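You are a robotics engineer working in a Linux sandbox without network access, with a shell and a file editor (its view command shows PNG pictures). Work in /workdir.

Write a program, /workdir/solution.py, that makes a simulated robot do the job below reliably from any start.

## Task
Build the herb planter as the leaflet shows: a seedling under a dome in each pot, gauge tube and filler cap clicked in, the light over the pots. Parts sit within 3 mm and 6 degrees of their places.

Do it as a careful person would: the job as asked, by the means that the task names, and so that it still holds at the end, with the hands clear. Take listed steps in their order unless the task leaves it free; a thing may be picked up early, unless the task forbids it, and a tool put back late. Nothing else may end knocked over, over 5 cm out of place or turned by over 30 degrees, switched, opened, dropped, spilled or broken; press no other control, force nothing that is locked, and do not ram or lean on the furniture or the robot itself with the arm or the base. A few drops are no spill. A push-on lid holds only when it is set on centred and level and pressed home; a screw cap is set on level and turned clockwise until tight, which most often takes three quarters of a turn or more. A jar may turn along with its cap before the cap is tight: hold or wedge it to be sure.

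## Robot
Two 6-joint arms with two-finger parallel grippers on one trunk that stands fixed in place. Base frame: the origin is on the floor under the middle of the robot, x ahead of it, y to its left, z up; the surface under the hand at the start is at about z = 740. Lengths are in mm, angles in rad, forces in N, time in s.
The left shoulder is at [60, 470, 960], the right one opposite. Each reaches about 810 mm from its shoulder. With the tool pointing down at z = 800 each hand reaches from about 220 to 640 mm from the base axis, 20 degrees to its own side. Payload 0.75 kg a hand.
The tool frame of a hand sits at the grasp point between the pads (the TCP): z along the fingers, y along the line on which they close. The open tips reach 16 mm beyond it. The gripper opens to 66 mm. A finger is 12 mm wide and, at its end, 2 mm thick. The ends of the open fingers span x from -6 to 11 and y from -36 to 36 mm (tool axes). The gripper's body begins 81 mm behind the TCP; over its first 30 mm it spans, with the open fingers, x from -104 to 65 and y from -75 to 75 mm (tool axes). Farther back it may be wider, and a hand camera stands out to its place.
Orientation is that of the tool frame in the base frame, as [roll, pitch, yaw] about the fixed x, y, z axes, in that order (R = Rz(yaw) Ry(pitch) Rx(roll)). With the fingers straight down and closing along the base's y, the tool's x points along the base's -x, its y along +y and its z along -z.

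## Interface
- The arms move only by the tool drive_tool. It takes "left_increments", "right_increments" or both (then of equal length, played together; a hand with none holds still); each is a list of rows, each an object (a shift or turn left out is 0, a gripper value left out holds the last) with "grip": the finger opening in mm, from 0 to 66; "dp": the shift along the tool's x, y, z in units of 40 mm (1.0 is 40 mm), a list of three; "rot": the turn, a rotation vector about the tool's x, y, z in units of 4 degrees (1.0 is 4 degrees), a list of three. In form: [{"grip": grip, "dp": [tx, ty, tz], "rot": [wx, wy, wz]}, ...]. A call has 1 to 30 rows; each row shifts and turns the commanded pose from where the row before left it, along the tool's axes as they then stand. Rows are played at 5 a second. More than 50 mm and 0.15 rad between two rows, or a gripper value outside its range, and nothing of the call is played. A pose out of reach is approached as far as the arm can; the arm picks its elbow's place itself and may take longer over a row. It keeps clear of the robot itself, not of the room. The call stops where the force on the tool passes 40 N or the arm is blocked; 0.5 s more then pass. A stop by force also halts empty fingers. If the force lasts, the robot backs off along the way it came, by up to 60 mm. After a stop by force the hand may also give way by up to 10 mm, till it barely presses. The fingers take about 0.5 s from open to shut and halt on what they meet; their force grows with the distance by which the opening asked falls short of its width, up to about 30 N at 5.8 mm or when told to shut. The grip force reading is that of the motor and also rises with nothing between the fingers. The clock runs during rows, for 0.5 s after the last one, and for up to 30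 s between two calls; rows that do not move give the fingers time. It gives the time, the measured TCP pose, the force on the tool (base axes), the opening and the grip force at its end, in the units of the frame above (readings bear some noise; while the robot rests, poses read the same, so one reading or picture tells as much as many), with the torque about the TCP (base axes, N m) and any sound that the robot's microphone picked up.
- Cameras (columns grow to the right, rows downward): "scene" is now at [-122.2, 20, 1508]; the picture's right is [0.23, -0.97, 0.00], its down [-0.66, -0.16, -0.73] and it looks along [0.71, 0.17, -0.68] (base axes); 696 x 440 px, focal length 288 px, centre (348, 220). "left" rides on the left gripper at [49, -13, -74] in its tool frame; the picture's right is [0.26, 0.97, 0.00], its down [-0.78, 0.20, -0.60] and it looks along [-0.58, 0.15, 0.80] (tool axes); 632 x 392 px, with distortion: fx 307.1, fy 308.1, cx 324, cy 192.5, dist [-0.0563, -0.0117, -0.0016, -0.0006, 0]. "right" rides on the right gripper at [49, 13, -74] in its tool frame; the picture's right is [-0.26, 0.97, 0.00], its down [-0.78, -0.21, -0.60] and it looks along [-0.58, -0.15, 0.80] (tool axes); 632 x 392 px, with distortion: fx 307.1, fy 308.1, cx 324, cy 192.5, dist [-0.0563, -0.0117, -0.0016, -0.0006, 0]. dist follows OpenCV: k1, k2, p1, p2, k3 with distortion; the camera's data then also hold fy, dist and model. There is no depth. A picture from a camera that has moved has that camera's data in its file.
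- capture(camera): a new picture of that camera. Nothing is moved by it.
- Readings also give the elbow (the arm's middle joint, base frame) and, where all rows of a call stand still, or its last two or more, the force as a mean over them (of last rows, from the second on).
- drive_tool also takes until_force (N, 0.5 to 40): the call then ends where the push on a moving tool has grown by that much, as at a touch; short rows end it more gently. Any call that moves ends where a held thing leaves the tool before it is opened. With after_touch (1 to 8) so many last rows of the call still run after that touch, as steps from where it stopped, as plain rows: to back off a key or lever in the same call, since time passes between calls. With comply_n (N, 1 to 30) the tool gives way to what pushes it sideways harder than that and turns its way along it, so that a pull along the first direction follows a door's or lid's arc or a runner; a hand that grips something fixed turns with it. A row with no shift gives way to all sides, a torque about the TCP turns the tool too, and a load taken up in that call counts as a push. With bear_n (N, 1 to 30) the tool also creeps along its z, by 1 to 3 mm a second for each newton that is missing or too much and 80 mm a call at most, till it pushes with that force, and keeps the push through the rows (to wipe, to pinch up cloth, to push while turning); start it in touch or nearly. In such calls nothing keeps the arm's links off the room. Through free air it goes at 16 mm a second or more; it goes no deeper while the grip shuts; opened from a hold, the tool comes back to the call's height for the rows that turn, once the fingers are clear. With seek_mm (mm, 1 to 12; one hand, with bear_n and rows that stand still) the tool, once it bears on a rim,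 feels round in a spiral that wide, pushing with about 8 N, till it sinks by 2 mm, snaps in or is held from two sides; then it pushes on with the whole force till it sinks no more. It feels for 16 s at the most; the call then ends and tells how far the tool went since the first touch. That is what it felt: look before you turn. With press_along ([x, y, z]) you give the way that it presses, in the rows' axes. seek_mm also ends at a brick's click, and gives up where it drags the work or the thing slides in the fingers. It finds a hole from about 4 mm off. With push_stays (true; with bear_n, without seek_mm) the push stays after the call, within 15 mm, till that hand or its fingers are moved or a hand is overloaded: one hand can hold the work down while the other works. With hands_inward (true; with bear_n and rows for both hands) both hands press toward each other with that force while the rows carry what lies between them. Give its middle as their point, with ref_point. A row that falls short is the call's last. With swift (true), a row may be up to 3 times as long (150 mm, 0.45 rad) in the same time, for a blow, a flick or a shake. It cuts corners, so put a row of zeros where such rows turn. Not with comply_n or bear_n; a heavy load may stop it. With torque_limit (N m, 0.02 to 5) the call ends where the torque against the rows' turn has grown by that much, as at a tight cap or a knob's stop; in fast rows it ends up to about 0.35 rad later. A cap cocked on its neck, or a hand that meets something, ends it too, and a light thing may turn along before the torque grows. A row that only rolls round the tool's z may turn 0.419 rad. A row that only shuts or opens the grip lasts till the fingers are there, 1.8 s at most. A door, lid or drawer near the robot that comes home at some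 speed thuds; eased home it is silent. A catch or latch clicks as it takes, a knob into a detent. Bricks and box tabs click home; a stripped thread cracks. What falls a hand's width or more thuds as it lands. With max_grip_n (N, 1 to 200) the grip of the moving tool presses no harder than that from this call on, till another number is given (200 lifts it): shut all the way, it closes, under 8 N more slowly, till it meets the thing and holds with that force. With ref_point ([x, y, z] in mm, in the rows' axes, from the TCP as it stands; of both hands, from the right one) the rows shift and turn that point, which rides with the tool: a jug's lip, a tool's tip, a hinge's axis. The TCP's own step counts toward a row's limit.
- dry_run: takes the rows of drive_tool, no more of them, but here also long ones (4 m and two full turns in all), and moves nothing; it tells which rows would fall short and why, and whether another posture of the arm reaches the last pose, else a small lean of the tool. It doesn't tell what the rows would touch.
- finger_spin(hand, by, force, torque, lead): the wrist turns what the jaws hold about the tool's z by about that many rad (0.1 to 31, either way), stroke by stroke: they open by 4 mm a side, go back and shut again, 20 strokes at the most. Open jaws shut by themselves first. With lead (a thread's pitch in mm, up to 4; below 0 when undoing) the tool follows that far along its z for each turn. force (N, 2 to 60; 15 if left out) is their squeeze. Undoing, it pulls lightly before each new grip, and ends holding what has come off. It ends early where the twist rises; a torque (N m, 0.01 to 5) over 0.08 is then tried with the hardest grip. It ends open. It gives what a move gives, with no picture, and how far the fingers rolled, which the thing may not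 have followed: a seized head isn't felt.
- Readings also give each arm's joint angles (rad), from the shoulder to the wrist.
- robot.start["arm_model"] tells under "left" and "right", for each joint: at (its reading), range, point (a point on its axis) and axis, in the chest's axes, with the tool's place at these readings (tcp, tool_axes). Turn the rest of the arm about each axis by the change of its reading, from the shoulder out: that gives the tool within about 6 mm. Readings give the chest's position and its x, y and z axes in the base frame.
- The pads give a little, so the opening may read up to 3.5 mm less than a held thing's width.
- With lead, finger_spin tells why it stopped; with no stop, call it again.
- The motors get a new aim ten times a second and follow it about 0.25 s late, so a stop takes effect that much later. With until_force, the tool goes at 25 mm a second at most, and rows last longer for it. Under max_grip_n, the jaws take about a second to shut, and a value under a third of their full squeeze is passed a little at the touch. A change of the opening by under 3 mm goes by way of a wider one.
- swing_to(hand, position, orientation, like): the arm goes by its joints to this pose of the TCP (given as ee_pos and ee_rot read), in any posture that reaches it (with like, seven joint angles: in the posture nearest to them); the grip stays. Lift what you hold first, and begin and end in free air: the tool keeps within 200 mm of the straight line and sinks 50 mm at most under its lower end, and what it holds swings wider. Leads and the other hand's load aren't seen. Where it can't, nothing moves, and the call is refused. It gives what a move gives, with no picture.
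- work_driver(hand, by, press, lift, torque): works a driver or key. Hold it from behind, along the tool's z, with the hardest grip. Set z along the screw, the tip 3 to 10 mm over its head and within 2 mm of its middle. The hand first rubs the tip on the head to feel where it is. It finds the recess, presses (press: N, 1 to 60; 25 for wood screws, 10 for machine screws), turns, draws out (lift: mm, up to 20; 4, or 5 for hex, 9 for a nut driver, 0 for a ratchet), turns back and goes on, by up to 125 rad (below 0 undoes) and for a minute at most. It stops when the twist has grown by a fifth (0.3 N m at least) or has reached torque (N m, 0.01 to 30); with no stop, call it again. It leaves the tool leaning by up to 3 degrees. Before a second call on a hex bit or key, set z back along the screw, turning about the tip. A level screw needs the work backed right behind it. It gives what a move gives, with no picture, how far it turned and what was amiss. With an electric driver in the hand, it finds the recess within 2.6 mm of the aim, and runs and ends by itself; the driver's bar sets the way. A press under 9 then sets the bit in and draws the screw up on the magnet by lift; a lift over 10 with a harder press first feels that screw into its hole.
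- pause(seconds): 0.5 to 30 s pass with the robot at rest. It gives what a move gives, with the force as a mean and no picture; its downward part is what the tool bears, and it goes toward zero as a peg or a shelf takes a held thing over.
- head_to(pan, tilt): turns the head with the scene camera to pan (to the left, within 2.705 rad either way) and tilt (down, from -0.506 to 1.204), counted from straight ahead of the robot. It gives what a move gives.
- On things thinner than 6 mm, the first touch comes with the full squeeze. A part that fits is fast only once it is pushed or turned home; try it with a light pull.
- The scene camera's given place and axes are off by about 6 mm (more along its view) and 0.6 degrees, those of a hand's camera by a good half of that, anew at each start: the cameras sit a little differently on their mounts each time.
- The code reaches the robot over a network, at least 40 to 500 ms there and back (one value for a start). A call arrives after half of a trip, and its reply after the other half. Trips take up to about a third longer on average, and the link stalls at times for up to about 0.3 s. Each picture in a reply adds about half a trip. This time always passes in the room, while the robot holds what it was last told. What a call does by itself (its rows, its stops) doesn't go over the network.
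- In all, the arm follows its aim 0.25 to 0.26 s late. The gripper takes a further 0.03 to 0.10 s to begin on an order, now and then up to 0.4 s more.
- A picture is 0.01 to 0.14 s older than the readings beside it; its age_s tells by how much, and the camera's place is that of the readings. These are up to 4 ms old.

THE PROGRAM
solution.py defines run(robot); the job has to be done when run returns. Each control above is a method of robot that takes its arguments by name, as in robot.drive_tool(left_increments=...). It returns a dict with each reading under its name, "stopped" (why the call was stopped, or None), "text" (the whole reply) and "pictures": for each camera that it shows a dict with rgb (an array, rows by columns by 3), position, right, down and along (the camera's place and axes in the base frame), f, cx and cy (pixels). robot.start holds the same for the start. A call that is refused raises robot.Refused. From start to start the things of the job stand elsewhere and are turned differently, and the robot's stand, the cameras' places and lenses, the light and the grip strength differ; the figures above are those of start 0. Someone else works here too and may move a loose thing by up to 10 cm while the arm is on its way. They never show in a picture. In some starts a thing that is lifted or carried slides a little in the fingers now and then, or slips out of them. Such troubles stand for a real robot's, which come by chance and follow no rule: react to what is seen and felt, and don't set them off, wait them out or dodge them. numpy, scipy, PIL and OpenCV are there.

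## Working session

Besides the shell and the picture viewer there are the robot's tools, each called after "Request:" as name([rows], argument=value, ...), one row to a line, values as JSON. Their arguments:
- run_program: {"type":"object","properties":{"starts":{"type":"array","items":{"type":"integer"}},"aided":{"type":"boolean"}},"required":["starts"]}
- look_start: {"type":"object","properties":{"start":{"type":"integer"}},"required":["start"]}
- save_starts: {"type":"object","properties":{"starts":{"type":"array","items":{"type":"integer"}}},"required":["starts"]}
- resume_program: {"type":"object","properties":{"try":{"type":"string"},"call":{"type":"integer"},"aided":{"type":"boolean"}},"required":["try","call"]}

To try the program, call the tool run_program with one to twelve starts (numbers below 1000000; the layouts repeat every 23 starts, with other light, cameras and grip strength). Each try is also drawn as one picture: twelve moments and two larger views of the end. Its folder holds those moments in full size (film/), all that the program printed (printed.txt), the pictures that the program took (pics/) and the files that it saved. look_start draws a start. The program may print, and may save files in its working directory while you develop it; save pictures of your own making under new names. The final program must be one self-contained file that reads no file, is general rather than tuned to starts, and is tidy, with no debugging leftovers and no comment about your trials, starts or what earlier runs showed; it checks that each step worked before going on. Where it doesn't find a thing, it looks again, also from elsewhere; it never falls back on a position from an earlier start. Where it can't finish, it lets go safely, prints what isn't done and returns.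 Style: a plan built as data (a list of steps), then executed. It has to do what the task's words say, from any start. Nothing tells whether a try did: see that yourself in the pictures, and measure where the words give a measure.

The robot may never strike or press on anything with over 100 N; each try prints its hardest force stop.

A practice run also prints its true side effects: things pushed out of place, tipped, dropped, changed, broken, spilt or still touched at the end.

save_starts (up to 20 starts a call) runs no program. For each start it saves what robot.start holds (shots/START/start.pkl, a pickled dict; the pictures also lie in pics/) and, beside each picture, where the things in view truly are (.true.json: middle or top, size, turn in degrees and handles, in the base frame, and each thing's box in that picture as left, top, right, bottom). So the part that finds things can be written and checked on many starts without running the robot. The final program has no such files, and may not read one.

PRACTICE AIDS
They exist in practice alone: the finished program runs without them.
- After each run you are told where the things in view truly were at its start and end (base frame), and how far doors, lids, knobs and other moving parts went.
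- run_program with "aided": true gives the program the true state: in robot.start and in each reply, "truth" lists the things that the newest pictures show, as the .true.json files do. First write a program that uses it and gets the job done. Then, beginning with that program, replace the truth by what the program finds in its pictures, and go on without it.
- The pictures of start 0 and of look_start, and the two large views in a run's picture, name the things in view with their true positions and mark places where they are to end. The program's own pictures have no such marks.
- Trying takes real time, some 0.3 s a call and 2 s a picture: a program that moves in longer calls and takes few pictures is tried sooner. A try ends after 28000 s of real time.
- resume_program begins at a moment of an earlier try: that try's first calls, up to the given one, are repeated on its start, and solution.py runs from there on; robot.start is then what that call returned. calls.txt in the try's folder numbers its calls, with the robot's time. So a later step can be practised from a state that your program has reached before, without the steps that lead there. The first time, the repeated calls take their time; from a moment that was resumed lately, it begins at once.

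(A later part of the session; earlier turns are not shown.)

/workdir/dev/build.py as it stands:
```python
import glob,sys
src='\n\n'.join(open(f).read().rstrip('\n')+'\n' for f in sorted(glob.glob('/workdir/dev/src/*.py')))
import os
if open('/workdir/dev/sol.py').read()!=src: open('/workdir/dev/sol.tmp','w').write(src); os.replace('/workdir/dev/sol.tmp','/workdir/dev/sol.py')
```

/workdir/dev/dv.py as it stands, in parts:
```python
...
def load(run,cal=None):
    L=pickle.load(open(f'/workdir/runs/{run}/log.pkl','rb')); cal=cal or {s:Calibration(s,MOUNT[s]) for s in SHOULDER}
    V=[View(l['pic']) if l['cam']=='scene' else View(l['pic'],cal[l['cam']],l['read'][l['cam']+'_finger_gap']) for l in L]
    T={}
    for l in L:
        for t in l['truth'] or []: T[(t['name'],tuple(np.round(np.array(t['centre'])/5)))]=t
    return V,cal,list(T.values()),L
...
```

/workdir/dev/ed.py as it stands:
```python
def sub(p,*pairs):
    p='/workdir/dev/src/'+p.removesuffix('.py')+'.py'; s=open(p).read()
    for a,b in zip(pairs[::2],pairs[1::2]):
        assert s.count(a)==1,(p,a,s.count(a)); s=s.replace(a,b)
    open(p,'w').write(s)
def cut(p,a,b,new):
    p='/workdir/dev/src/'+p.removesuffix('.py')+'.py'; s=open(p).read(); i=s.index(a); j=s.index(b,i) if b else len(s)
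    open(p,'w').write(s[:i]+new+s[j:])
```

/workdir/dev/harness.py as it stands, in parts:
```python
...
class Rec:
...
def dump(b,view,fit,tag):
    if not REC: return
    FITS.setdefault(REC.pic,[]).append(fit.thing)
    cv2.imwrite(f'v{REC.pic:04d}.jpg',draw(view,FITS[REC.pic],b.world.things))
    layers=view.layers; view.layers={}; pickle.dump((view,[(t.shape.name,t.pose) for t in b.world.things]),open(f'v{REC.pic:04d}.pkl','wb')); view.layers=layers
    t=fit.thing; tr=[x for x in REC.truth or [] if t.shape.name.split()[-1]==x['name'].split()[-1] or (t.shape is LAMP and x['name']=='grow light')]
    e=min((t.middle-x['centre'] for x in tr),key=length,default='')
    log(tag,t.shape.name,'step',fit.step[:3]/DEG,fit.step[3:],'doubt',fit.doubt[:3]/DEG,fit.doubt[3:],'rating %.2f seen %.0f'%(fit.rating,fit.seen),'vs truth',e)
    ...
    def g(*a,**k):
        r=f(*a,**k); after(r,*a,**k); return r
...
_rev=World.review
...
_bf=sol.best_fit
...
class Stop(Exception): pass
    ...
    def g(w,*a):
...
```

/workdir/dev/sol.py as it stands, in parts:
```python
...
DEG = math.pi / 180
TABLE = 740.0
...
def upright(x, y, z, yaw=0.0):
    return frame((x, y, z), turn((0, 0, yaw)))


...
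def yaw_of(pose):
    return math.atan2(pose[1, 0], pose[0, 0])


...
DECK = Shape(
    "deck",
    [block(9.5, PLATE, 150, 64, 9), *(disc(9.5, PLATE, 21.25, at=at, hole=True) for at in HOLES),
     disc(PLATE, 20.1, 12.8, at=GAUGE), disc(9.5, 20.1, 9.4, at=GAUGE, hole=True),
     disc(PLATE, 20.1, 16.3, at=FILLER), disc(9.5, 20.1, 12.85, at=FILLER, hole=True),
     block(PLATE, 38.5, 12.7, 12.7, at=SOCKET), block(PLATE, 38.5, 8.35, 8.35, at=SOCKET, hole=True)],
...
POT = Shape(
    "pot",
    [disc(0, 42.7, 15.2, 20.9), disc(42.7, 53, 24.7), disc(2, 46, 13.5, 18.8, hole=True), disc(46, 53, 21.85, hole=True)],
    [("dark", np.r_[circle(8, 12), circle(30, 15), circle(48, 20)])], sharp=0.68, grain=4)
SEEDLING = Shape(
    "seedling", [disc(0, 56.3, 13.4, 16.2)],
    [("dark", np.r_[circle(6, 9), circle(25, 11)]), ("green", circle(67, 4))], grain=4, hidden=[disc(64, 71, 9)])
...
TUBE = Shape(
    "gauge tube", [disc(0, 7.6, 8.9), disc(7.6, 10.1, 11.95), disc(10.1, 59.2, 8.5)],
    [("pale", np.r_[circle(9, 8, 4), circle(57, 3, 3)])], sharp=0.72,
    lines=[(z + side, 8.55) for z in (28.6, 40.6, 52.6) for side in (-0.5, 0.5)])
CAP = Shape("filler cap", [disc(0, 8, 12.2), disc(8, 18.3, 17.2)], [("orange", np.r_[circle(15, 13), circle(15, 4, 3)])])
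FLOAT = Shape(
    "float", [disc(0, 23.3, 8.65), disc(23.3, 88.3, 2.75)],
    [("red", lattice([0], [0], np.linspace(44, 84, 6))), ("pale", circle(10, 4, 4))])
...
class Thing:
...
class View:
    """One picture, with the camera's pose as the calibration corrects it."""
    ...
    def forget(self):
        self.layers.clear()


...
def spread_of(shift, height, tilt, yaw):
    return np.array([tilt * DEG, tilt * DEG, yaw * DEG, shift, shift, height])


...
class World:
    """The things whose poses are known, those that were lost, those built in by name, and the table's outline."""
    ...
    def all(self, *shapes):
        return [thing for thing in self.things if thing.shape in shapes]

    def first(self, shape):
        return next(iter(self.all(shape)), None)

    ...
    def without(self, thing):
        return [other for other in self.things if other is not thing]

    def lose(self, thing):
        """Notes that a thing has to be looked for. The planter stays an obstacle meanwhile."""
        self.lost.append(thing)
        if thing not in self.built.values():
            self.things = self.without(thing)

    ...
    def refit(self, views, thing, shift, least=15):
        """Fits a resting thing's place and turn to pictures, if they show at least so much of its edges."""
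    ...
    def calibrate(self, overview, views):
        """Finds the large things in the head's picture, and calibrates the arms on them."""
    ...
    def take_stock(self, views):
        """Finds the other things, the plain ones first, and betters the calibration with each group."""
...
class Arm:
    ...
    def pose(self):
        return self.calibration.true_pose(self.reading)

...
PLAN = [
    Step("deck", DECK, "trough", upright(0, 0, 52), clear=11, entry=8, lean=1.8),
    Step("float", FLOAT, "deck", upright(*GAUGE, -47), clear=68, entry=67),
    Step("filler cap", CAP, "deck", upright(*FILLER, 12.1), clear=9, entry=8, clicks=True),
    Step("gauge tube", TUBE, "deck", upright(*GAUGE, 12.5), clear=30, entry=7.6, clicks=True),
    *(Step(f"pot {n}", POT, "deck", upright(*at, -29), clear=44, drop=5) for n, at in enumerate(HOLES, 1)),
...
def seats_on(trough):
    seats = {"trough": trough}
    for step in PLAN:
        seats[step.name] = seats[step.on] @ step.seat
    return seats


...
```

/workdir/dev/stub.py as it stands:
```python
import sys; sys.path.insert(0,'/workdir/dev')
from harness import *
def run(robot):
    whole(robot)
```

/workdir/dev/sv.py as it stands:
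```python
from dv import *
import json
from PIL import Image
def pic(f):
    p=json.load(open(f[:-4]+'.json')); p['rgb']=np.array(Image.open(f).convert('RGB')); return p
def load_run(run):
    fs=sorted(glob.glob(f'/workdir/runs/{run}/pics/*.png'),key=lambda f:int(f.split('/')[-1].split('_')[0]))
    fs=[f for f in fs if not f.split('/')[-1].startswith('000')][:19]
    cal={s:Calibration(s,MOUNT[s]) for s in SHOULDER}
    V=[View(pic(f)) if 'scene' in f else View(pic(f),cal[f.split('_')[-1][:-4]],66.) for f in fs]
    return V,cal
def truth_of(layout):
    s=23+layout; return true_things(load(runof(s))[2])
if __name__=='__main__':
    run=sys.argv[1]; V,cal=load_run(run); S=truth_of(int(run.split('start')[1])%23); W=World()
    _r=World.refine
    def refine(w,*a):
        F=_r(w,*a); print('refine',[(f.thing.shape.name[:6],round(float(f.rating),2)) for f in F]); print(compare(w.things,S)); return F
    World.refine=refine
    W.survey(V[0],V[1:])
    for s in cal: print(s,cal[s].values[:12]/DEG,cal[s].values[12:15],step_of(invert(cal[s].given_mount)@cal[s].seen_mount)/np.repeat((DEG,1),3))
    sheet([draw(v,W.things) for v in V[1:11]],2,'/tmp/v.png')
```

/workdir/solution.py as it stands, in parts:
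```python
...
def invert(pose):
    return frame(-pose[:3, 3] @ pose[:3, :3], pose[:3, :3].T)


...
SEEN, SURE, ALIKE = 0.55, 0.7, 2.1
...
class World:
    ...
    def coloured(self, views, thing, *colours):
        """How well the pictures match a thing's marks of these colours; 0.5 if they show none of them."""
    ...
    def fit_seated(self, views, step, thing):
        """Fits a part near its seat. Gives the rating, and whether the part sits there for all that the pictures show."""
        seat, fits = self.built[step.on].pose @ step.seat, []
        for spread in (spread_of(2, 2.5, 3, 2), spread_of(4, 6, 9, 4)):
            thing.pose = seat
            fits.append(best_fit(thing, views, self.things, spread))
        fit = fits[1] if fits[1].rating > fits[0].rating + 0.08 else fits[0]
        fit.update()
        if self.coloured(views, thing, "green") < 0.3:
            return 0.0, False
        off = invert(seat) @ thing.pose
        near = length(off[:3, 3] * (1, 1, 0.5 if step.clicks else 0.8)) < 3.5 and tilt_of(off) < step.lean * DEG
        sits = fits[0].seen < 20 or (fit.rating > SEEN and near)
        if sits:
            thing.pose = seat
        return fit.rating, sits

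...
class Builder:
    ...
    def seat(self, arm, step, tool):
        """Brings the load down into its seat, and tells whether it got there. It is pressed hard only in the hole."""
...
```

```bash
cd /workdir/dev; cat bench.py; cat > t99.py <<'E'
from harness import *
import harness,json,glob
from PIL import Image
D='/workdir/runs/037_start99/pics/'
def pic(n):
    f=glob.glob(D+f'{n:03d}_*.png')[0] if isinstance(n,int) else D+n+'.png'
    d=json.load(open(f[:-4]+'.json')); d['rgb']=np.array(Image.open(f).convert('RGB')); return d,f[:-4].split('_')[-1]
import bench
V=bench.load_run('037_start99')[0]
W=World(); W.calibrate(V[0],V[1:]); W.take_stock(V)
for v in V: v.forget()
cal={v.calibration.side:v.calibration for v in V[1:]}
pickle.dump((W,cal),open('/tmp/w99.pkl','wb'))
for t in W.things: print(t.shape.name,t.middle,yaw_of(t.pose)/DEG)
E
python t99.py
```

```text
from sv import *
import harness
def case(run):
    V,cal=load_run(run); b,n=pickle.load(open(f'/workdir/runs/{run}/cp_survey.pkl','rb'))
    for a in b.arms:
        c=cal[a.side]; c.values[:]=a.calibration.values; c.seen_mount=a.calibration.seen_mount
    for v in V: v.update()
    S=truth_of(int(run.split('start')[1])%23)
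    return V,b.world,S
RUNS=[f.split('/')[-2] for f in sorted(glob.glob('/workdir/runs/03[1-3]*/cp_survey.pkl'))]
SHP={s.name:s for s in STOCK}
def ref(run,V,W,shape):
    k=int(run.split('start')[1])%23
    T,C,cal=pickle.load(open(f'/workdir/dev/worlds/w{k}.pkl','rb')); out=[]
    for n,p in T:
        if n==shape.name:
            t=Thing(shape,p); sc=[o for o in W.things if o.shape is not shape]
            f=best_fit(t,V[1:],sc,spread_of(6,.3,.1,6 if not shape.round else .01)); out.append(f)
    return out
def crops(V,t,scene,r=60,z=2):
    ims=[]
    for v in V:
        if v.shows(t.middle[None]+np.array([[0,0,-20],[0,0,0],[0,0,20]]),[o for o in scene if o.shape is not t.shape]).any():
            ims.append(draw(v,[],z,crop=(t.middle,r),mask=False))
    return ims
trough [418.11  95.93 769.76] -34.41673355301713
deck [478.67 455.88 766.16] 174.35708931066767
lamp [423.67 326.81 757.18] -5.68348787263397
leaflet [727.72  24.26 862.01] -0.2148201997538272
tray [ 436.09 -289.4   747.06] -0.047743091390714726
tray [473.52 397.42 746.43] -6.28417998960666
pot [306.48 -94.5  766.31] -7.418643365263356
pot [ 557.79 -139.34  765.39] 9.286641439259515
pot [ 531.25 -284.89  769.83] 1.428462463892911
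pot [ 476.41 -196.65  769.71] -5.356669516497727
seedling [451.59 -75.57 776.12] -0.9496110756556638
seedling [ 394.46 -274.63  780.19] 1.9195801208260324
seedling [ 355.56 -179.17  780.19] -1.0572469204464303
seedling [ 452.7  -510.42  775.78] -2.901310093950552
filler cap [ 276.48 -480.99  748.91] 2.834861113799071
float [ 516.08 -390.68  788.72] -0.00023899122212521593
post [590.37 311.09 808.9 ] -6.189273062381918
dome [ 700.82 -301.78  760.92] -2.0967032208002907
dome [ 663.15 -460.81  761.29] 0.3359167781250777
dome [ 517.27 -462.88  761.12] -0.4524604050156239
dome [ 464.28 -320.78  765.51] -1.8011408236499613
gauge tube [ 337.75 -468.29  769.04] 5.809513989408536
```

```bash
cd /workdir/dev; cat > t99b.py <<'E'
from harness import *
import harness,json,glob
from PIL import Image
D='/workdir/runs/037_start99/pics/'
def pic(n):
    f=glob.glob(D+f'{n:03d}_*.png')[0]
    d=json.load(open(f[:-4]+'.json')); d['rgb']=np.array(Image.open(f).convert('RGB')); return d,f[:-4].split('_')[-1]
def world():
    W,cal=pickle.load(open('/tmp/w99.pkl','rb'))
    W.built['trough'].pose=upright(398,-8,TABLE,-30*DEG); seats=seats_on(W.built['trough'].pose)
    pots=W.all(POT)
    for n,t in (('deck',W.first(DECK)),('float',W.first(FLOAT)),('filler cap',W.first(CAP)),('gauge tube',W.first(TUBE)),('pot 4',pots[0]),('pot 3',pots[2])):
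        t.pose=seats[n]; W.built[n]=t
    W.things=W.without(W.all(SEEDLING)[0])+[Thing(SEEDLING,upright(302,-243,744,0))]
    return W,cal,pots[3]
if __name__=='__main__':
  for ns in ((311,313,315),(323,325,327),(361,363,365),(374,377,379),(399,401,403),(434,436,438)):
    W,cal,p=world()
    V=[View(d,cal[s]) for d,s in map(pic,ns)]
    f=W.refit(V,W.base,6.0); W.lose(p)
    for step in PLAN:
        if step.name in('pot 1','pot 2','pot 3','pot 4'):
            t=W.built.get(step.name) or Thing(POT,None); seat=W.built['deck'].pose@step.seat
            thing_pose=t.pose
            fits=[]
            for spread in (spread_of(2, 2.5, 3, 2), spread_of(4, 6, 9, 4)):
                t.pose=seat; fits.append(sol._bf(t,V,W.things,spread) if hasattr(sol,'_bf') else harness._bf(t,V,W.things,spread))
            print(ns,'%.2f'%f.rating,step.name,[('%.2f %.0f'%(g.rating,g.seen),g.step[:2].round(3)/DEG,g.step[3:]) for g in fits])
            t.pose=seat
E
python t99b.py
```

```text
(311, 313, 315) 0.91 pot 1 [('0.69 54', array([4.2, 2.4]), array([ 0.4, -0.9, -2.6])), ('0.75 50', array([-0.4, -0.5]), array([ 1.5, -1. , -8.2]))]
(311, 313, 315) 0.91 pot 2 [('0.67 134', array([ 4.9, -0.3]), array([ 1. , -0.4, -3. ])), ('0.64 127', array([0.5, 0.9]), array([-0.9, -0. , -9.1]))]
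(311, 313, 315) 0.91 pot 3 [('0.97 66', array([-0.2,  0.3]), array([ 0.6,  0.3, -0.8])), ('1.07 75', array([ 1.4, -0.2]), array([ 1. ,  2.3, -0.5]))]
(311, 313, 315) 0.91 pot 4 [('1.10 180', array([0.5, 0.1]), array([-0.3,  0.4, -0.4])), ('1.16 186', array([1. , 1.3]), array([-1.1,  0.9, -0.1]))]
(323, 325, 327) 1.01 pot 1 [('0.56 317', array([-0.7, -1.5]), array([-1. ,  0.5, -4.1])), ('0.85 174', array([0.4, 1.7]), array([ -1.9,  -0.4, -11.8]))]
(323, 325, 327) 1.01 pot 2 [('0.59 277', array([-1.8,  0.5]), array([-1. ,  0.5, -3.7])), ('0.89 147', array([0.2, 0.3]), array([ -0.1,  -0.3, -11.1]))]
(323, 325, 327) 1.01 pot 3 [('1.01 235', array([-0.3,  0. ]), array([ 0.5, -0.4, -1.6])), ('1.01 235', array([-0.4, -0.1]), array([ 0.7, -0.5, -1.7]))]
(323, 325, 327) 1.01 pot 4 [('1.02 189', array([-0.4,  0.1]), array([ 0.5, -0.9, -1.9])), ('1.01 189', array([-0.5, -0.1]), array([ 0.7, -1.1, -2.1]))]
(361, 363, 365) 1.03 pot 1 [('0.55 439', array([-0.9, -2.6]), array([-0.8,  0.7, -1.4])), ('0.81 231', array([0.2, 1.5]), array([ -0.8,  -0.6, -13. ]))]
(361, 363, 365) 1.03 pot 2 [('0.52 310', array([-1.5, -0.8]), array([-1. ,  0.5, -3.3])), ('0.92 142', array([ 0.4, -0.3]), array([  1. ,   0. , -11.2]))]
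(361, 363, 365) 1.03 pot 3 [('1.15 233', array([0.2, 0.2]), array([ 0. ,  0.4, -0.9])), ('1.15 233', array([0.2, 0.2]), array([ 0.1,  0.4, -0.9]))]
(361, 363, 365) 1.03 pot 4 [('1.22 170', array([0.1, 0.2]), array([-0.3,  0.3, -1.1])), ('1.21 170', array([0.1, 0.3]), array([-0.4,  0.3, -1.1]))]
(374, 377, 379) 1.01 pot 1 [('0.54 437', array([-1.9, -1.6]), array([-0.2,  0.8, -2. ])), ('0.78 232', array([-0.9,  1.3]), array([ -1.1,  -1.7, -12.2]))]
(374, 377, 379) 1.01 pot 2 [('0.56 263', array([-1.8, -1.9]), array([-0.5,  0.6, -3.3])), ('0.87 129', array([-0.9,  0.1]), array([  0.3,  -1.4, -11. ]))]
(374, 377, 379) 1.01 pot 3 [('1.10 137', array([-0.1, -0.2]), array([ 0.2, -0.2, -1.2])), ('1.10 137', array([-0.1, -0.2]), array([ 0.4, -0.4, -1.4]))]
(374, 377, 379) 1.01 pot 4 [('1.15 98', array([-0.1, -0.3]), array([-0.2, -0.5, -1.1])), ('1.15 98', array([-0.1, -0.2]), array([-0.1, -0.6, -1.6]))]
(399, 401, 403) 1.03 pot 1 [('0.55 438', array([-0.5, -2.5]), array([-0.7,  1.1, -1.2])), ('0.74 292', array([0.4, 2.3]), array([ -2.2,  -0. , -11.2]))]
(399, 401, 403) 1.03 pot 2 [('0.54 309', array([-1.1, -1.1]), array([-1.3,  0.9, -2.8])), ('0.82 141', array([0.1, 0.2]), array([ -0. ,  -0.1, -10.6]))]
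(399, 401, 403) 1.03 pot 3 [('1.15 235', array([0.2, 0.2]), array([-0.2,  0.5, -0.6])), ('1.15 235', array([0.2, 0.2]), array([-0.2,  0.5, -0.6]))]
(399, 401, 403) 1.03 pot 4 [('1.21 173', array([0. , 0.4]), array([-0.8,  0.2, -0.9])), ('1.21 173', array([0.1, 0.5]), array([-1. ,  0.3, -0.9]))]
(434, 436, 438) 1.04 pot 1 [('0.49 489', array([-0.6, -0.7]), array([ 0.4, -0.7,  0.3])), ('0.81 242', array([ 0.2, -0.6]), array([  1.5,   0.3, -11.5]))]
(434, 436, 438) 1.04 pot 2 [('0.50 276', array([ 1. , -1.7]), array([-1. ,  0.5, -2.9])), ('0.90 138', array([ 1.1, -0.8]), array([  1.8,   0.9, -11.2]))]
(434, 436, 438) 1.04 pot 3 [('1.17 190', array([-0. ,  0.1]), array([ 0.2,  0.1, -0.7])), ('1.22 223', array([-0.1,  0.1]), array([ 0.4,  0.1, -0.8]))]
(434, 436, 438) 1.04 pot 4 [('1.18 113', array([0.1, 0.1]), array([-0.3,  0.2, -0.9])), ('1.17 113', array([0.2, 0.1]), array([-0.3,  0.3, -0.9]))]
```

```bash
cd /workdir/dev; cp -r src src_old10; python - <<'E'
from ed import *
sub('60_world','''        if self.coloured(views, thing, "green") < 0.3:
            return 0.0, False
        off = invert(seat) @ thing.pose
''','''        off = invert(seat) @ thing.pose
        if off[2, 3] < -6 or self.coloured(views, thing, "green") < 0.3:
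            return 0.0, False
''','''        """Fits a part near its seat. Gives the rating, and whether the part sits there for all that the pictures show."""
''','''        """Fits a part near its seat. Gives the rating, and whether the part sits there for all that the pictures show.

        An empty hole looks like a part sunk below its seat, and an empty pot like a seedling without leaves.
        """
''')
E
python build.py; cat > t99c.py <<'E'
from t99b import *
for ns in ((311,313,315),(323,325,327),(361,363,365)):
    W,cal,p=world()
    V=[View(d,cal[s]) for d,s in map(pic,ns)]
    f=W.refit(V,W.base,6.0); W.lose(p); old=list(W.things)
    harness._rev(W,V,p.middle,ALIKE)
    print(ns,[(t.shape.name,t.middle) for t in W.things if t not in old],[t.shape.name for t in W.lost])
E
python t99c.py; cp stub.py ../solution.py
```

```text
(311, 313, 315) [('pot', array([ 528.6, -197.9,  771.1]))] []
(323, 325, 327) [('pot', array([ 529. , -195.6,  771.6]))] []
(361, 363, 365) [('pot', array([ 527. , -195.1,  771.6]))] []
```

Request:
run_program(starts=[93,94,95,111,100,101,102,103,104,105,106,107])

```text
start 93: the program ran to its end; ended at 1320 s after 633 calls; force stops 0; side effects: none; picture: runs/039_start93/film.png
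truly, at the start (base frame, mm): planter trough middle [508.0, 68.0, 770.0], turned -83.0 degrees; planter deck middle [567.0, 524.0, 765.0], turned -169.0 degrees; seedling pot middle [428.0, -346.0, 770.0], turned -107.0 degrees; basil seedling middle [386.0, -69.0, 776.0], turned -153.0 degrees; seedling dome middle [393.0, -217.0, 765.0], turned 134.0 degrees; seedling pot middle [445.0, -146.0, 770.0], turned -90.0 degrees; basil seedling middle [646.0, -5.0, 776.0], turned 132.0 degrees; seedling dome middle [530.0, -225.0, 765.0], turned 102.0 degrees; seedling pot middle [731.0, -292.0, 766.0], turned 22.0 degrees; basil seedling middle [758.0, -189.0, 776.0], turned 89.0 degrees; seedling dome middle [453.0, -474.0, 761.0], turned -55.0 degrees; seedling pot middle [368.0, 95.0, 766.0], turned 90.0 degrees; basil seedling middle [621.0, -347.0, 780.0], turned 80.0 degrees; seedling dome middle [605.0, -221.0, 765.0], turned -90.0 degrees; level float middle [565.0, -340.0, 788.0], turned -90.0 degrees; light post middle [603.0, 367.0, 809.0], turned -84.0 degrees
truly, at the end (base frame, mm): planter trough middle [348.0, 62.0, 770.0], turned -89.0 degrees; planter deck middle [347.0, 62.0, 812.0], turned -89.0 degrees; seedling pot middle [326.0, 26.0, 789.0], turned -44.0 degrees; basil seedling middle [324.0, 171.0, 802.0], turned -93.0 degrees; seedling dome middle [326.0, 25.0, 829.0], turned 168.0 degrees; seedling pot middle [324.0, 97.0, 789.0], turned -33.0 degrees; basil seedling middle [326.0, 25.0, 802.0], turned 132.0 degrees; seedling dome middle [324.0, 97.0, 829.0], turned 105.0 degrees; seedling pot middle [328.0, -46.0, 789.0], turned 38.0 degrees; basil seedling middle [327.0, -46.0, 802.0], turned 152.0 degrees; seedling dome middle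 [327.0, -46.0, 829.0], turned -23.0 degrees; seedling pot middle [323.0, 170.0, 789.0], turned 91.0 degrees; basil seedling middle [324.0, 98.0, 802.0], turned 144.0 degrees; seedling dome middle [324.0, 170.0, 829.0], turned -20.0 degrees; level float middle [387.0, -50.0, 790.0], turned -59.0 degrees; light post middle [386.0, 63.0, 870.0], turned -179.0 degrees
undone [] cpu 167

start 94: the program ran to its end; ended at 1617 s after 698 calls; force stops 0; side effects: none; picture: runs/039_start94/film.png
truly, at the start (base frame, mm): planter trough middle [450.0, 67.0, 770.0], turned -92.0 degrees; planter deck middle [444.0, 445.0, 763.0], turned -179.0 degrees; seedling pot middle [478.0, -243.0, 770.0], turned -99.0 degrees; basil seedling middle [335.0, -458.0, 776.0], turned 159.0 degrees; seedling dome middle [505.0, -451.0, 761.0], turned -37.0 degrees; seedling pot middle [272.0, -84.0, 766.0], turned 73.0 degrees; basil seedling middle [250.0, -474.0, 776.0], turned 134.0 degrees; seedling dome middle [584.0, 4.0, 761.0], turned -154.0 degrees; seedling pot middle [321.0, 54.0, 766.0], turned 149.0 degrees; basil seedling middle [573.0, -226.0, 780.0], turned -109.0 degrees; seedling dome middle [693.0, -455.0, 761.0], turned 29.0 degrees; seedling pot middle [588.0, 128.0, 766.0], turned 33.0 degrees; basil seedling middle [363.0, -295.0, 780.0], turned -141.0 degrees; seedling dome middle [341.0, -91.0, 761.0], turned -179.0 degrees; level float middle [515.0, -390.0, 788.0], turned -90.0 degrees; light post middle [571.0, 313.0, 809.0], turned -89.0 degrees
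truly, at the end (base frame, mm): planter trough middle [348.0, 13.0, 770.0], turned -75.0 degrees; planter deck middle [347.0, 14.0, 812.0], turned -75.0 degrees; seedling pot middle [335.0, -27.0, 789.0], turned -75.0 degrees; basil seedling middle [336.0, -26.0, 802.0], turned -176.0 degrees; seedling dome middle [335.0, -27.0, 829.0], turned 30.0 degrees; seedling pot middle [354.0, -97.0, 789.0], turned 73.0 degrees; basil seedling middle [353.0, -97.0, 802.0], turned 168.0 degrees; seedling dome middle [354.0, -97.0, 829.0], turned 170.0 degrees; seedling pot middle [317.0, 43.0, 789.0], turned 127.0 degrees; basil seedling middle [297.0, 111.0, 802.0], turned -80.0 degrees; seedling dome middle [298.0, 112.0, 829.0], turned 107.0 degrees; seedling pot middle [297.0, 112.0, 789.0], turned 34.0 degrees; basil seedling middle [317.0, 44.0, 802.0], turned -85.0 degrees; seedling dome middle [317.0, 43.0, 829.0], turned -123.0 degrees; level float middle [414.0, -85.0, 790.0], turned -73.0 degrees; light post middle [385.0, 23.0, 870.0], turned -165.0 degrees
Trying again, since the pot is not where it was.
undone [] cpu 168

start 95: the program ran to its end; ended at 1289 s after 641 calls; force stops 0; side effects: none; picture: runs/039_start95/film.png
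truly, at the start (base frame, mm): planter trough middle [457.0, -35.0, 770.0], turned -93.0 degrees; planter deck middle [535.0, 431.0, 763.0], turned 169.0 degrees; seedling pot middle [322.0, -76.0, 766.0], turned -122.0 degrees; basil seedling middle [525.0, -317.0, 780.0], turned 35.0 degrees; seedling dome middle [331.0, -157.0, 761.0], turned 134.0 degrees; seedling pot middle [519.0, -245.0, 770.0], turned 177.0 degrees; basil seedling middle [618.0, -555.0, 776.0], turned 73.0 degrees; seedling dome middle [600.0, -236.0, 765.0], turned 145.0 degrees; seedling pot middle [617.0, -123.0, 766.0], turned 28.0 degrees; basil seedling middle [476.0, -374.0, 780.0], turned -90.0 degrees; seedling dome middle [728.0, -397.0, 761.0], turned -113.0 degrees; seedling pot middle [411.0, -245.0, 770.0], turned 68.0 degrees; basil seedling middle [447.0, -510.0, 776.0], turned -95.0 degrees; seedling dome middle [680.0, -295.0, 761.0], turned 125.0 degrees; level float middle [565.0, -440.0, 788.0], turned -90.0 degrees; light post middle [634.0, 278.0, 809.0], turned -101.0 degrees
truly, at the end (base frame, mm): planter trough middle [448.0, 1.0, 770.0], turned -30.0 degrees; planter deck middle [447.0, 1.0, 812.0], turned -30.0 degrees; seedling pot middle [467.0, -36.0, 789.0], turned -112.0 degrees; basil seedling middle [529.0, -71.0, 802.0], turned 80.0 degrees; seedling dome middle [467.0, -36.0, 829.0], turned -169.0 degrees; seedling pot middle [530.0, -71.0, 789.0], turned -144.0 degrees; basil seedling middle [466.0, -36.0, 802.0], turned 120.0 degrees; seedling dome middle [530.0, -71.0, 829.0], turned -174.0 degrees; seedling pot middle [344.0, 37.0, 789.0], turned 60.0 degrees; basil seedling middle [406.0, 1.0, 802.0], turned -13.0 degrees; seedling dome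 middle [344.0, 37.0, 829.0], turned -83.0 degrees; seedling pot middle [405.0, 0.0, 789.0], turned 116.0 degrees; basil seedling middle [344.0, 37.0, 802.0], turned -53.0 degrees; seedling dome middle [405.0, 0.0, 829.0], turned 153.0 degrees; light post middle [467.0, 35.0, 870.0], turned -120.0 degrees; grow light middle [450.0, 6.0, 925.0], turned -30.0 degrees
undone [] cpu 137

start 111: the program ran to its end; ended at 1966 s after 861 calls; force stops 0; side effects: none; picture: runs/039_start111/film.png
truly, at the start (base frame, mm): planter trough middle [473.0, 176.0, 770.0], turned 179.0 degrees; planter deck middle [494.0, 460.0, 763.0], turned 177.0 degrees; seedling pot middle [334.0, -80.0, 766.0], turned 15.0 degrees; basil seedling middle [545.0, -44.0, 776.0], turned -71.0 degrees; seedling dome middle [394.0, -408.0, 761.0], turned 44.0 degrees; seedling pot middle [461.0, -195.0, 770.0], turned 131.0 degrees; basil seedling middle [586.0, -219.0, 780.0], turned -17.0 degrees; seedling dome middle [522.0, 55.0, 761.0], turned -155.0 degrees; seedling pot middle [513.0, -284.0, 770.0], turned -39.0 degrees; basil seedling middle [585.0, 60.0, 776.0], turned -173.0 degrees; seedling dome middle [467.0, -354.0, 765.0], turned -170.0 degrees; seedling pot middle [742.0, -271.0, 766.0], turned 67.0 degrees; basil seedling middle [623.0, -70.0, 776.0], turned 173.0 degrees; seedling dome middle [477.0, -30.0, 761.0], turned -32.0 degrees; level float middle [558.0, -351.0, 788.0], turned -91.0 degrees; light post middle [612.0, 321.0, 809.0], turned -93.0 degrees
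truly, at the end (base frame, mm): planter trough middle [351.0, 52.0, 770.0], turned -91.0 degrees; planter deck middle [351.0, 52.0, 812.0], turned -91.0 degrees; seedling pot middle [329.0, 16.0, 789.0], turned 33.0 degrees; basil seedling middle [330.0, 17.0, 802.0], turned -69.0 degrees; seedling dome middle [329.0, 16.0, 829.0], turned 167.0 degrees; seedling pot middle [330.0, 88.0, 789.0], turned 179.0 degrees; basil seedling middle [331.0, 89.0, 802.0], turned 47.0 degrees; seedling dome middle [330.0, 161.0, 829.0], turned 167.0 degrees; seedling pot middle [328.0, -56.0, 789.0], turned -11.0 degrees; basil seedling middle [331.0, 161.0, 802.0], turned 129.0 degrees; seedling dome middle [331.0, 88.0, 829.0], turned -68.0 degrees; seedling pot middle [330.0, 161.0, 789.0], turned 111.0 degrees; basil seedling middle [329.0, -55.0, 802.0], turned 156.0 degrees; seedling dome middle [329.0, -56.0, 829.0], turned -124.0 degrees; level float middle [389.0, -60.0, 790.0], turned -73.0 degrees; light post middle [390.0, 51.0, 870.0], turned 179.0 degrees
Trying again, since the deck is not in its seat.
Trying again, since the pot is not where it was.
undone [] cpu 309

start 100: the program ran to its end; ended at 1525 s after 732 calls; force stops 0; side effects: none; picture: runs/039_start100/film.png
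truly, at the start (base frame, mm): planter trough middle [497.0, 89.0, 770.0], turned -93.0 degrees; planter deck middle [467.0, 490.0, 763.0], turned 177.0 degrees; seedling pot middle [714.0, -275.0, 766.0], turned -84.0 degrees; basil seedling middle [543.0, -278.0, 780.0], turned -116.0 degrees; seedling dome middle [440.0, -241.0, 765.0], turned -162.0 degrees; seedling pot middle [328.0, -439.0, 766.0], turned -142.0 degrees; basil seedling middle [721.0, -341.0, 776.0], turned -90.0 degrees; seedling dome middle [416.0, -423.0, 761.0], turned -150.0 degrees; seedling pot middle [501.0, -394.0, 766.0], turned 145.0 degrees; basil seedling middle [576.0, -471.0, 776.0], turned 108.0 degrees; seedling dome middle [347.0, -11.0, 761.0], turned -114.0 degrees; seedling pot middle [353.0, 86.0, 766.0], turned -133.0 degrees; basil seedling middle [449.0, -172.0, 780.0], turned -103.0 degrees; seedling dome middle [636.0, 20.0, 761.0], turned 20.0 degrees; level float middle [565.0, -340.0, 788.0], turned -90.0 degrees; light post middle [585.0, 350.0, 809.0], turned -93.0 degrees
truly, at the end (base frame, mm): planter trough middle [345.0, 65.0, 770.0], turned -90.0 degrees; planter deck middle [345.0, 65.0, 812.0], turned -90.0 degrees; seedling pot middle [324.0, -43.0, 789.0], turned -84.0 degrees; basil seedling middle [323.0, -43.0, 802.0], turned -89.0 degrees; seedling dome middle [323.0, 174.0, 829.0], turned 171.0 degrees; seedling pot middle [324.0, 30.0, 789.0], turned -157.0 degrees; basil seedling middle [323.0, 173.0, 802.0], turned -53.0 degrees; seedling dome middle [324.0, 30.0, 829.0], turned -149.0 degrees; seedling pot middle [323.0, 101.0, 789.0], turned 144.0 degrees; basil seedling middle [323.0, 102.0, 802.0], turned -159.0 degrees; seedling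 dome middle [323.0, 102.0, 829.0], turned 145.0 degrees; seedling pot middle [323.0, 174.0, 789.0], turned -128.0 degrees; basil seedling middle [324.0, 30.0, 802.0], turned -68.0 degrees; seedling dome middle [324.0, -43.0, 829.0], turned 51.0 degrees; level float middle [384.0, -47.0, 790.0], turned -59.0 degrees; light post middle [384.0, 65.0, 870.0], turned -180.0 degrees
Trying again, since something is in the way of the right hand.
undone [] cpu 169

start 101: the program ran to its end; ended at 1317 s after 649 calls; force stops 0; side effects: none; picture: runs/039_start101/film.png
truly, at the start (base frame, mm): planter trough middle [492.0, 88.0, 770.0], turned -94.0 degrees; planter deck middle [501.0, 515.0, 765.0], turned 26.0 degrees; seedling pot middle [344.0, -81.0, 766.0], turned 78.0 degrees; basil seedling middle [338.0, -304.0, 780.0], turned 158.0 degrees; seedling dome middle [424.0, -450.0, 761.0], turned 78.0 degrees; seedling pot middle [760.0, -321.0, 766.0], turned 99.0 degrees; basil seedling middle [612.0, -87.0, 776.0], turned 167.0 degrees; seedling dome middle [475.0, -195.0, 765.0], turned -81.0 degrees; seedling pot middle [334.0, 152.0, 766.0], turned 13.0 degrees; basil seedling middle [359.0, -9.0, 776.0], turned 147.0 degrees; seedling dome middle [541.0, -284.0, 765.0], turned -68.0 degrees; seedling pot middle [519.0, -412.0, 766.0], turned 86.0 degrees; basil seedling middle [574.0, -183.0, 780.0], turned -139.0 degrees; seedling dome middle [297.0, -199.0, 761.0], turned 177.0 degrees; level float middle [565.0, -340.0, 788.0], turned -90.0 degrees; light post middle [598.0, 336.0, 809.0], turned -85.0 degrees
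truly, at the end (base frame, mm): planter trough middle [354.0, 69.0, 770.0], turned -90.0 degrees; planter deck middle [353.0, 69.0, 812.0], turned -90.0 degrees; seedling pot middle [331.0, 33.0, 789.0], turned 107.0 degrees; basil seedling middle [331.0, 34.0, 802.0], turned 140.0 degrees; seedling dome middle [331.0, 34.0, 829.0], turned 79.0 degrees; seedling pot middle [331.0, -39.0, 789.0], turned 100.0 degrees; basil seedling middle [331.0, -40.0, 802.0], turned -144.0 degrees; seedling dome middle [330.0, 104.0, 829.0], turned -92.0 degrees; seedling pot middle [331.0, 177.0, 789.0], turned 13.0 degrees; basil seedling middle [330.0, 105.0, 802.0], turned 148.0 degrees; seedling dome middle [331.0, 177.0, 829.0], turned -82.0 degrees; seedling pot middle [331.0, 104.0, 789.0], turned 100.0 degrees; basil seedling middle [330.0, 178.0, 802.0], turned -71.0 degrees; seedling dome middle [331.0, -40.0, 829.0], turned -172.0 degrees; level float middle [393.0, -42.0, 790.0], turned -59.0 degrees; light post middle [392.0, 69.0, 870.0], turned -180.0 degrees
undone [] cpu 162

start 102: the program ran to its end; ended at 1510 s after 659 calls; force stops 0; side effects: none; picture: runs/039_start102/film.png
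truly, at the start (base frame, mm): planter trough middle [502.0, -29.0, 770.0], turned -87.0 degrees; planter deck middle [486.0, 434.0, 765.0], turned -180.0 degrees; seedling pot middle [328.0, -531.0, 766.0], turned -173.0 degrees; basil seedling middle [562.0, -506.0, 776.0], turned -175.0 degrees; seedling dome middle [334.0, 20.0, 761.0], turned 173.0 degrees; seedling pot middle [375.0, -247.0, 770.0], turned -54.0 degrees; basil seedling middle [611.0, -385.0, 780.0], turned 126.0 degrees; seedling dome middle [445.0, -321.0, 765.0], turned -90.0 degrees; seedling pot middle [631.0, -157.0, 766.0], turned -107.0 degrees; basil seedling middle [515.0, -436.0, 780.0], turned -24.0 degrees; seedling dome middle [502.0, -326.0, 765.0], turned 5.0 degrees; seedling pot middle [365.0, -150.0, 766.0], turned 119.0 degrees; basil seedling middle [402.0, -520.0, 776.0], turned 119.0 degrees; seedling dome middle [551.0, -240.0, 765.0], turned 18.0 degrees; level float middle [565.0, -440.0, 788.0], turned -90.0 degrees; light post middle [651.0, 258.0, 809.0], turned -90.0 degrees
truly, at the end (base frame, mm): planter trough middle [375.0, -38.0, 770.0], turned -77.0 degrees; planter deck middle [375.0, -37.0, 812.0], turned -77.0 degrees; seedling pot middle [345.0, -7.0, 789.0], turned -139.0 degrees; basil seedling middle [378.0, -147.0, 802.0], turned -146.0 degrees; seedling dome middle [329.0, 64.0, 829.0], turned 174.0 degrees; seedling pot middle [329.0, 63.0, 789.0], turned -72.0 degrees; basil seedling middle [329.0, 65.0, 802.0], turned -176.0 degrees; seedling dome middle [345.0, -7.0, 829.0], turned -46.0 degrees; seedling pot middle [377.0, -148.0, 789.0], turned -127.0 degrees; basil seedling middle [345.0, -7.0, 802.0], turned 19.0 degrees; seedling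 dome middle [361.0, -78.0, 829.0], turned 32.0 degrees; seedling pot middle [361.0, -78.0, 789.0], turned 118.0 degrees; basil seedling middle [361.0, -77.0, 802.0], turned 147.0 degrees; seedling dome middle [377.0, -149.0, 829.0], turned 50.0 degrees; light post middle [412.0, -29.0, 870.0], turned -167.0 degrees; grow light middle [380.0, -38.0, 925.0], turned -77.0 degrees
undone [] cpu 149

start 103: the program ran to its end; ended at 1450 s after 686 calls; force stops 0; side effects: none; picture: runs/039_start103/film.png
truly, at the start (base frame, mm): planter trough middle [455.0, 75.0, 770.0], turned -90.0 degrees; planter deck middle [417.0, 535.0, 764.0], turned 37.0 degrees; seedling pot middle [318.0, -265.0, 770.0], turned -102.0 degrees; basil seedling middle [337.0, -435.0, 776.0], turned 7.0 degrees; seedling dome middle [329.0, -8.0, 761.0], turned 34.0 degrees; seedling pot middle [467.0, -271.0, 770.0], turned 70.0 degrees; basil seedling middle [766.0, -353.0, 776.0], turned 38.0 degrees; seedling dome middle [348.0, 70.0, 761.0], turned 48.0 degrees; seedling pot middle [489.0, -186.0, 770.0], turned 49.0 degrees; basil seedling middle [394.0, -440.0, 776.0], turned 65.0 degrees; seedling dome middle [464.0, -451.0, 761.0], turned -14.0 degrees; seedling pot middle [347.0, -155.0, 770.0], turned 77.0 degrees; basil seedling middle [700.0, -286.0, 776.0], turned -176.0 degrees; seedling dome middle [558.0, 0.0, 761.0], turned -3.0 degrees; level float middle [515.0, -340.0, 788.0], turned -90.0 degrees; light post middle [560.0, 315.0, 809.0], turned -90.0 degrees
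truly, at the end (base frame, mm): planter trough middle [369.0, 65.0, 770.0], turned -59.0 degrees; planter deck middle [369.0, 66.0, 812.0], turned -59.0 degrees; seedling pot middle [406.0, -37.0, 789.0], turned -161.0 degrees; basil seedling middle [369.0, 23.0, 802.0], turned -23.0 degrees; seedling dome middle [332.0, 84.0, 829.0], turned -119.0 degrees; seedling pot middle [332.0, 85.0, 789.0], turned 67.0 degrees; basil seedling middle [407.0, -37.0, 802.0], turned 50.0 degrees; seedling dome middle [293.0, 148.0, 829.0], turned 33.0 degrees; seedling pot middle [293.0, 147.0, 789.0], turned 53.0 degrees; basil seedling middle [332.0, 85.0, 802.0], turned 54.0 degrees; seedling dome middle [368.0, 23.0, 829.0], turned 76.0 degrees; seedling pot middle [369.0, 23.0, 789.0], turned 108.0 degrees; basil seedling middle [294.0, 148.0, 802.0], turned -110.0 degrees; seedling dome middle [407.0, -37.0, 829.0], turned 41.0 degrees; level float middle [459.0, -11.0, 790.0], turned -43.0 degrees; light post middle [401.0, 87.0, 870.0], turned -149.0 degrees
Trying again, since the dome is not where it was.
undone [] cpu 163

start 104: the program ran to its end; ended at 1353 s after 623 calls; force stops 0; side effects: none; picture: runs/039_start104/film.png
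truly, at the start (base frame, mm): planter trough middle [457.0, 51.0, 770.0], turned -77.0 degrees; planter deck middle [486.0, 453.0, 763.0], turned 177.0 degrees; seedling pot middle [297.0, -30.0, 766.0], turned 38.0 degrees; basil seedling middle [473.0, -212.0, 780.0], turned -141.0 degrees; seedling dome middle [335.0, -394.0, 765.0], turned 34.0 degrees; seedling pot middle [395.0, -196.0, 770.0], turned -90.0 degrees; basil seedling middle [294.0, -192.0, 780.0], turned -80.0 degrees; seedling dome middle [395.0, -271.0, 765.0], turned -90.0 degrees; seedling pot middle [293.0, -115.0, 766.0], turned 67.0 degrees; basil seedling middle [736.0, -287.0, 776.0], turned -43.0 degrees; seedling dome middle [421.0, -473.0, 761.0], turned -81.0 degrees; seedling pot middle [316.0, -288.0, 770.0], turned 159.0 degrees; basil seedling middle [705.0, -378.0, 776.0], turned -87.0 degrees; seedling dome middle [549.0, -528.0, 761.0], turned 160.0 degrees; level float middle [515.0, -390.0, 788.0], turned -90.0 degrees; light post middle [603.0, 313.0, 809.0], turned -93.0 degrees
truly, at the end (base frame, mm): planter trough middle [391.0, -10.0, 770.0], turned -30.0 degrees; planter deck middle [391.0, -10.0, 812.0], turned -30.0 degrees; seedling pot middle [411.0, -47.0, 789.0], turned 13.0 degrees; basil seedling middle [474.0, -82.0, 802.0], turned -112.0 degrees; seedling dome middle [348.0, -11.0, 829.0], turned 109.0 degrees; seedling pot middle [286.0, 24.0, 789.0], turned -75.0 degrees; basil seedling middle [412.0, -46.0, 802.0], turned -66.0 degrees; seedling dome middle [411.0, -47.0, 829.0], turned -46.0 degrees; seedling pot middle [473.0, -82.0, 789.0], turned 64.0 degrees; basil seedling middle [348.0, -11.0, 802.0], turned 34.0 degrees; seedling dome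 middle [285.0, 24.0, 829.0], turned -51.0 degrees; seedling pot middle [348.0, -11.0, 789.0], turned -124.0 degrees; basil seedling middle [286.0, 25.0, 802.0], turned -34.0 degrees; seedling dome middle [473.0, -82.0, 829.0], turned -154.0 degrees; light post middle [410.0, 24.0, 870.0], turned -120.0 degrees; grow light middle [392.0, -5.0, 925.0], turned -30.0 degrees
undone [] cpu 144

start 105: the program ran to its end; ended at 1454 s after 703 calls; force stops 0; side effects: none; picture: runs/039_start105/film.png
truly, at the start (base frame, mm): planter trough middle [501.0, 79.0, 770.0], turned -90.0 degrees; planter deck middle [598.0, 471.0, 765.0], turned 179.0 degrees; seedling pot middle [407.0, -158.0, 770.0], turned -98.0 degrees; basil seedling middle [343.0, -243.0, 780.0], turned -157.0 degrees; seedling dome middle [380.0, -411.0, 761.0], turned -103.0 degrees; seedling pot middle [560.0, -218.0, 770.0], turned -83.0 degrees; basil seedling middle [516.0, -296.0, 780.0], turned 77.0 degrees; seedling dome middle [633.0, -414.0, 761.0], turned -64.0 degrees; seedling pot middle [378.0, 55.0, 766.0], turned -155.0 degrees; basil seedling middle [325.0, -54.0, 776.0], turned 177.0 degrees; seedling dome middle [711.0, -195.0, 761.0], turned -128.0 degrees; seedling pot middle [507.0, -143.0, 770.0], turned -152.0 degrees; basil seedling middle [726.0, -348.0, 776.0], turned 28.0 degrees; seedling dome middle [608.0, 11.0, 761.0], turned -98.0 degrees; level float middle [565.0, -340.0, 788.0], turned -90.0 degrees; light post middle [609.0, 314.0, 809.0], turned -94.0 degrees
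truly, at the end (base frame, mm): planter trough middle [351.0, 60.0, 770.0], turned -90.0 degrees; planter deck middle [351.0, 60.0, 812.0], turned -90.0 degrees; seedling pot middle [329.0, -49.0, 789.0], turned -80.0 degrees; basil seedling middle [329.0, -48.0, 802.0], turned -134.0 degrees; seedling dome middle [329.0, 96.0, 829.0], turned 17.0 degrees; seedling pot middle [329.0, 24.0, 789.0], turned -25.0 degrees; basil seedling middle [329.0, 97.0, 802.0], turned 143.0 degrees; seedling dome middle [329.0, 168.0, 829.0], turned -49.0 degrees; seedling pot middle [329.0, 168.0, 789.0], turned 172.0 degrees; basil seedling middle [329.0, 25.0, 802.0], turned -163.0 degrees; seedling dome middle [329.0, 24.0, 829.0], turned -127.0 degrees; seedling pot middle [329.0, 96.0, 789.0], turned -114.0 degrees; basil seedling middle [329.0, 169.0, 802.0], turned 93.0 degrees; seedling dome middle [329.0, -49.0, 829.0], turned -48.0 degrees; level float middle [388.0, -52.0, 790.0], turned -75.0 degrees; light post middle [389.0, 59.0, 870.0], turned 180.0 degrees
Trying again, since the pot is not where it was.
undone [] cpu 174

start 106: the program ran to its end; ended at 1346 s after 655 calls; force stops 0; side effects: none; picture: runs/039_start106/film.png
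truly, at the start (base frame, mm): planter trough middle [429.0, 99.0, 770.0], turned -3.0 degrees; planter deck middle [455.0, 574.0, 763.0], turned -169.0 degrees; seedling pot middle [382.0, -167.0, 770.0], turned -175.0 degrees; basil seedling middle [450.0, -426.0, 776.0], turned 12.0 degrees; seedling dome middle [345.0, -234.0, 765.0], turned -91.0 degrees; seedling pot middle [456.0, -106.0, 770.0], turned 15.0 degrees; basil seedling middle [270.0, -14.0, 776.0], turned -160.0 degrees; seedling dome middle [606.0, -358.0, 761.0], turned -9.0 degrees; seedling pot middle [706.0, -317.0, 766.0], turned -114.0 degrees; basil seedling middle [556.0, -163.0, 780.0], turned 88.0 degrees; seedling dome middle [381.0, -85.0, 765.0], turned -116.0 degrees; seedling pot middle [555.0, -96.0, 770.0], turned -90.0 degrees; basil seedling middle [471.0, -18.0, 776.0], turned 159.0 degrees; seedling dome middle [678.0, -187.0, 761.0], turned -18.0 degrees; level float middle [515.0, -290.0, 788.0], turned -90.0 degrees; light post middle [603.0, 467.0, 809.0], turned -79.0 degrees
truly, at the end (base frame, mm): planter trough middle [384.0, 30.0, 770.0], turned 0.0 degrees; planter deck middle [384.0, 30.0, 812.0], turned 0.0 degrees; seedling pot middle [347.0, 8.0, 789.0], turned -144.0 degrees; basil seedling middle [274.0, 9.0, 802.0], turned 59.0 degrees; seedling dome middle [347.0, 7.0, 829.0], turned -121.0 degrees; seedling pot middle [420.0, 9.0, 789.0], turned 46.0 degrees; basil seedling middle [348.0, 8.0, 802.0], turned -143.0 degrees; seedling dome middle [492.0, 8.0, 829.0], turned -11.0 degrees; seedling pot middle [275.0, 9.0, 789.0], turned -44.0 degrees; basil seedling middle [492.0, 9.0, 802.0], turned 79.0 degrees; seedling dome middle [420.0, 9.0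, 829.0], turned -127.0 degrees; seedling pot middle [492.0, 8.0, 789.0], turned -92.0 degrees; basil seedling middle [420.0, 9.0, 802.0], turned 168.0 degrees; seedling dome middle [275.0, 9.0, 829.0], turned 57.0 degrees; level float middle [496.0, 68.0, 790.0], turned -104.0 degrees; light post middle [384.0, 69.0, 870.0], turned -180.0 degrees
undone [] cpu 150

start 107: the program ran to its end; ended at 1519 s after 725 calls; force stops 0; side effects: none; picture: runs/039_start107/film.png
truly, at the start (base frame, mm): planter trough middle [510.0, 140.0, 770.0], turned 7.0 degrees; planter deck middle [539.0, 532.0, 765.0], turned -20.0 degrees; seedling pot middle [340.0, -101.0, 770.0], turned 169.0 degrees; basil seedling middle [713.0, -302.0, 776.0], turned 117.0 degrees; seedling dome middle [412.0, -167.0, 765.0], turned -101.0 degrees; seedling pot middle [747.0, -191.0, 766.0], turned -122.0 degrees; basil seedling middle [315.0, 21.0, 776.0], turned 77.0 degrees; seedling dome middle [309.0, 85.0, 761.0], turned 129.0 degrees; seedling pot middle [465.0, -381.0, 766.0], turned -170.0 degrees; basil seedling middle [399.0, 1.0, 776.0], turned 135.0 degrees; seedling dome middle [591.0, -2.0, 761.0], turned 132.0 degrees; seedling pot middle [482.0, 4.0, 766.0], turned -35.0 degrees; basil seedling middle [429.0, -300.0, 780.0], turned 125.0 degrees; seedling dome middle [592.0, -205.0, 765.0], turned -2.0 degrees; level float middle [565.0, -290.0, 788.0], turned -90.0 degrees; light post middle [608.0, 342.0, 809.0], turned -91.0 degrees
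truly, at the end (base frame, mm): planter trough middle [437.0, 154.0, 770.0], turned 31.0 degrees; planter deck middle [437.0, 155.0, 812.0], turned 31.0 degrees; seedling pot middle [480.0, 154.0, 789.0], turned -135.0 degrees; basil seedling middle [418.0, 119.0, 802.0], turned 142.0 degrees; seedling dome middle [355.0, 82.0, 829.0], turned -131.0 degrees; seedling pot middle [355.0, 82.0, 789.0], turned -35.0 degrees; seedling dome middle [541.0, 191.0, 829.0], turned 38.0 degrees; seedling pot middle [417.0, 118.0, 789.0], turned -169.0 degrees; basil seedling middle [479.0, 154.0, 802.0], turned 133.0 degrees; seedling dome middle [480.0, 154.0, 829.0], turned 175.0 degrees; seedling pot middle [541.0, 191.0, 789.0], turned -30.0 degrees; basil seedling middle [356.0, 82.0, 802.0], turned 106.0 degrees; seedling dome middle [417.0, 118.0, 829.0], turned -4.0 degrees; level float middle [513.0, 244.0, 790.0], turned -59.0 degrees; light post middle [417.0, 188.0, 870.0], turned -149.0 degrees; grow light middle [434.0, 159.0, 925.0], turned 31.0 degrees
undone [] cpu 173
```

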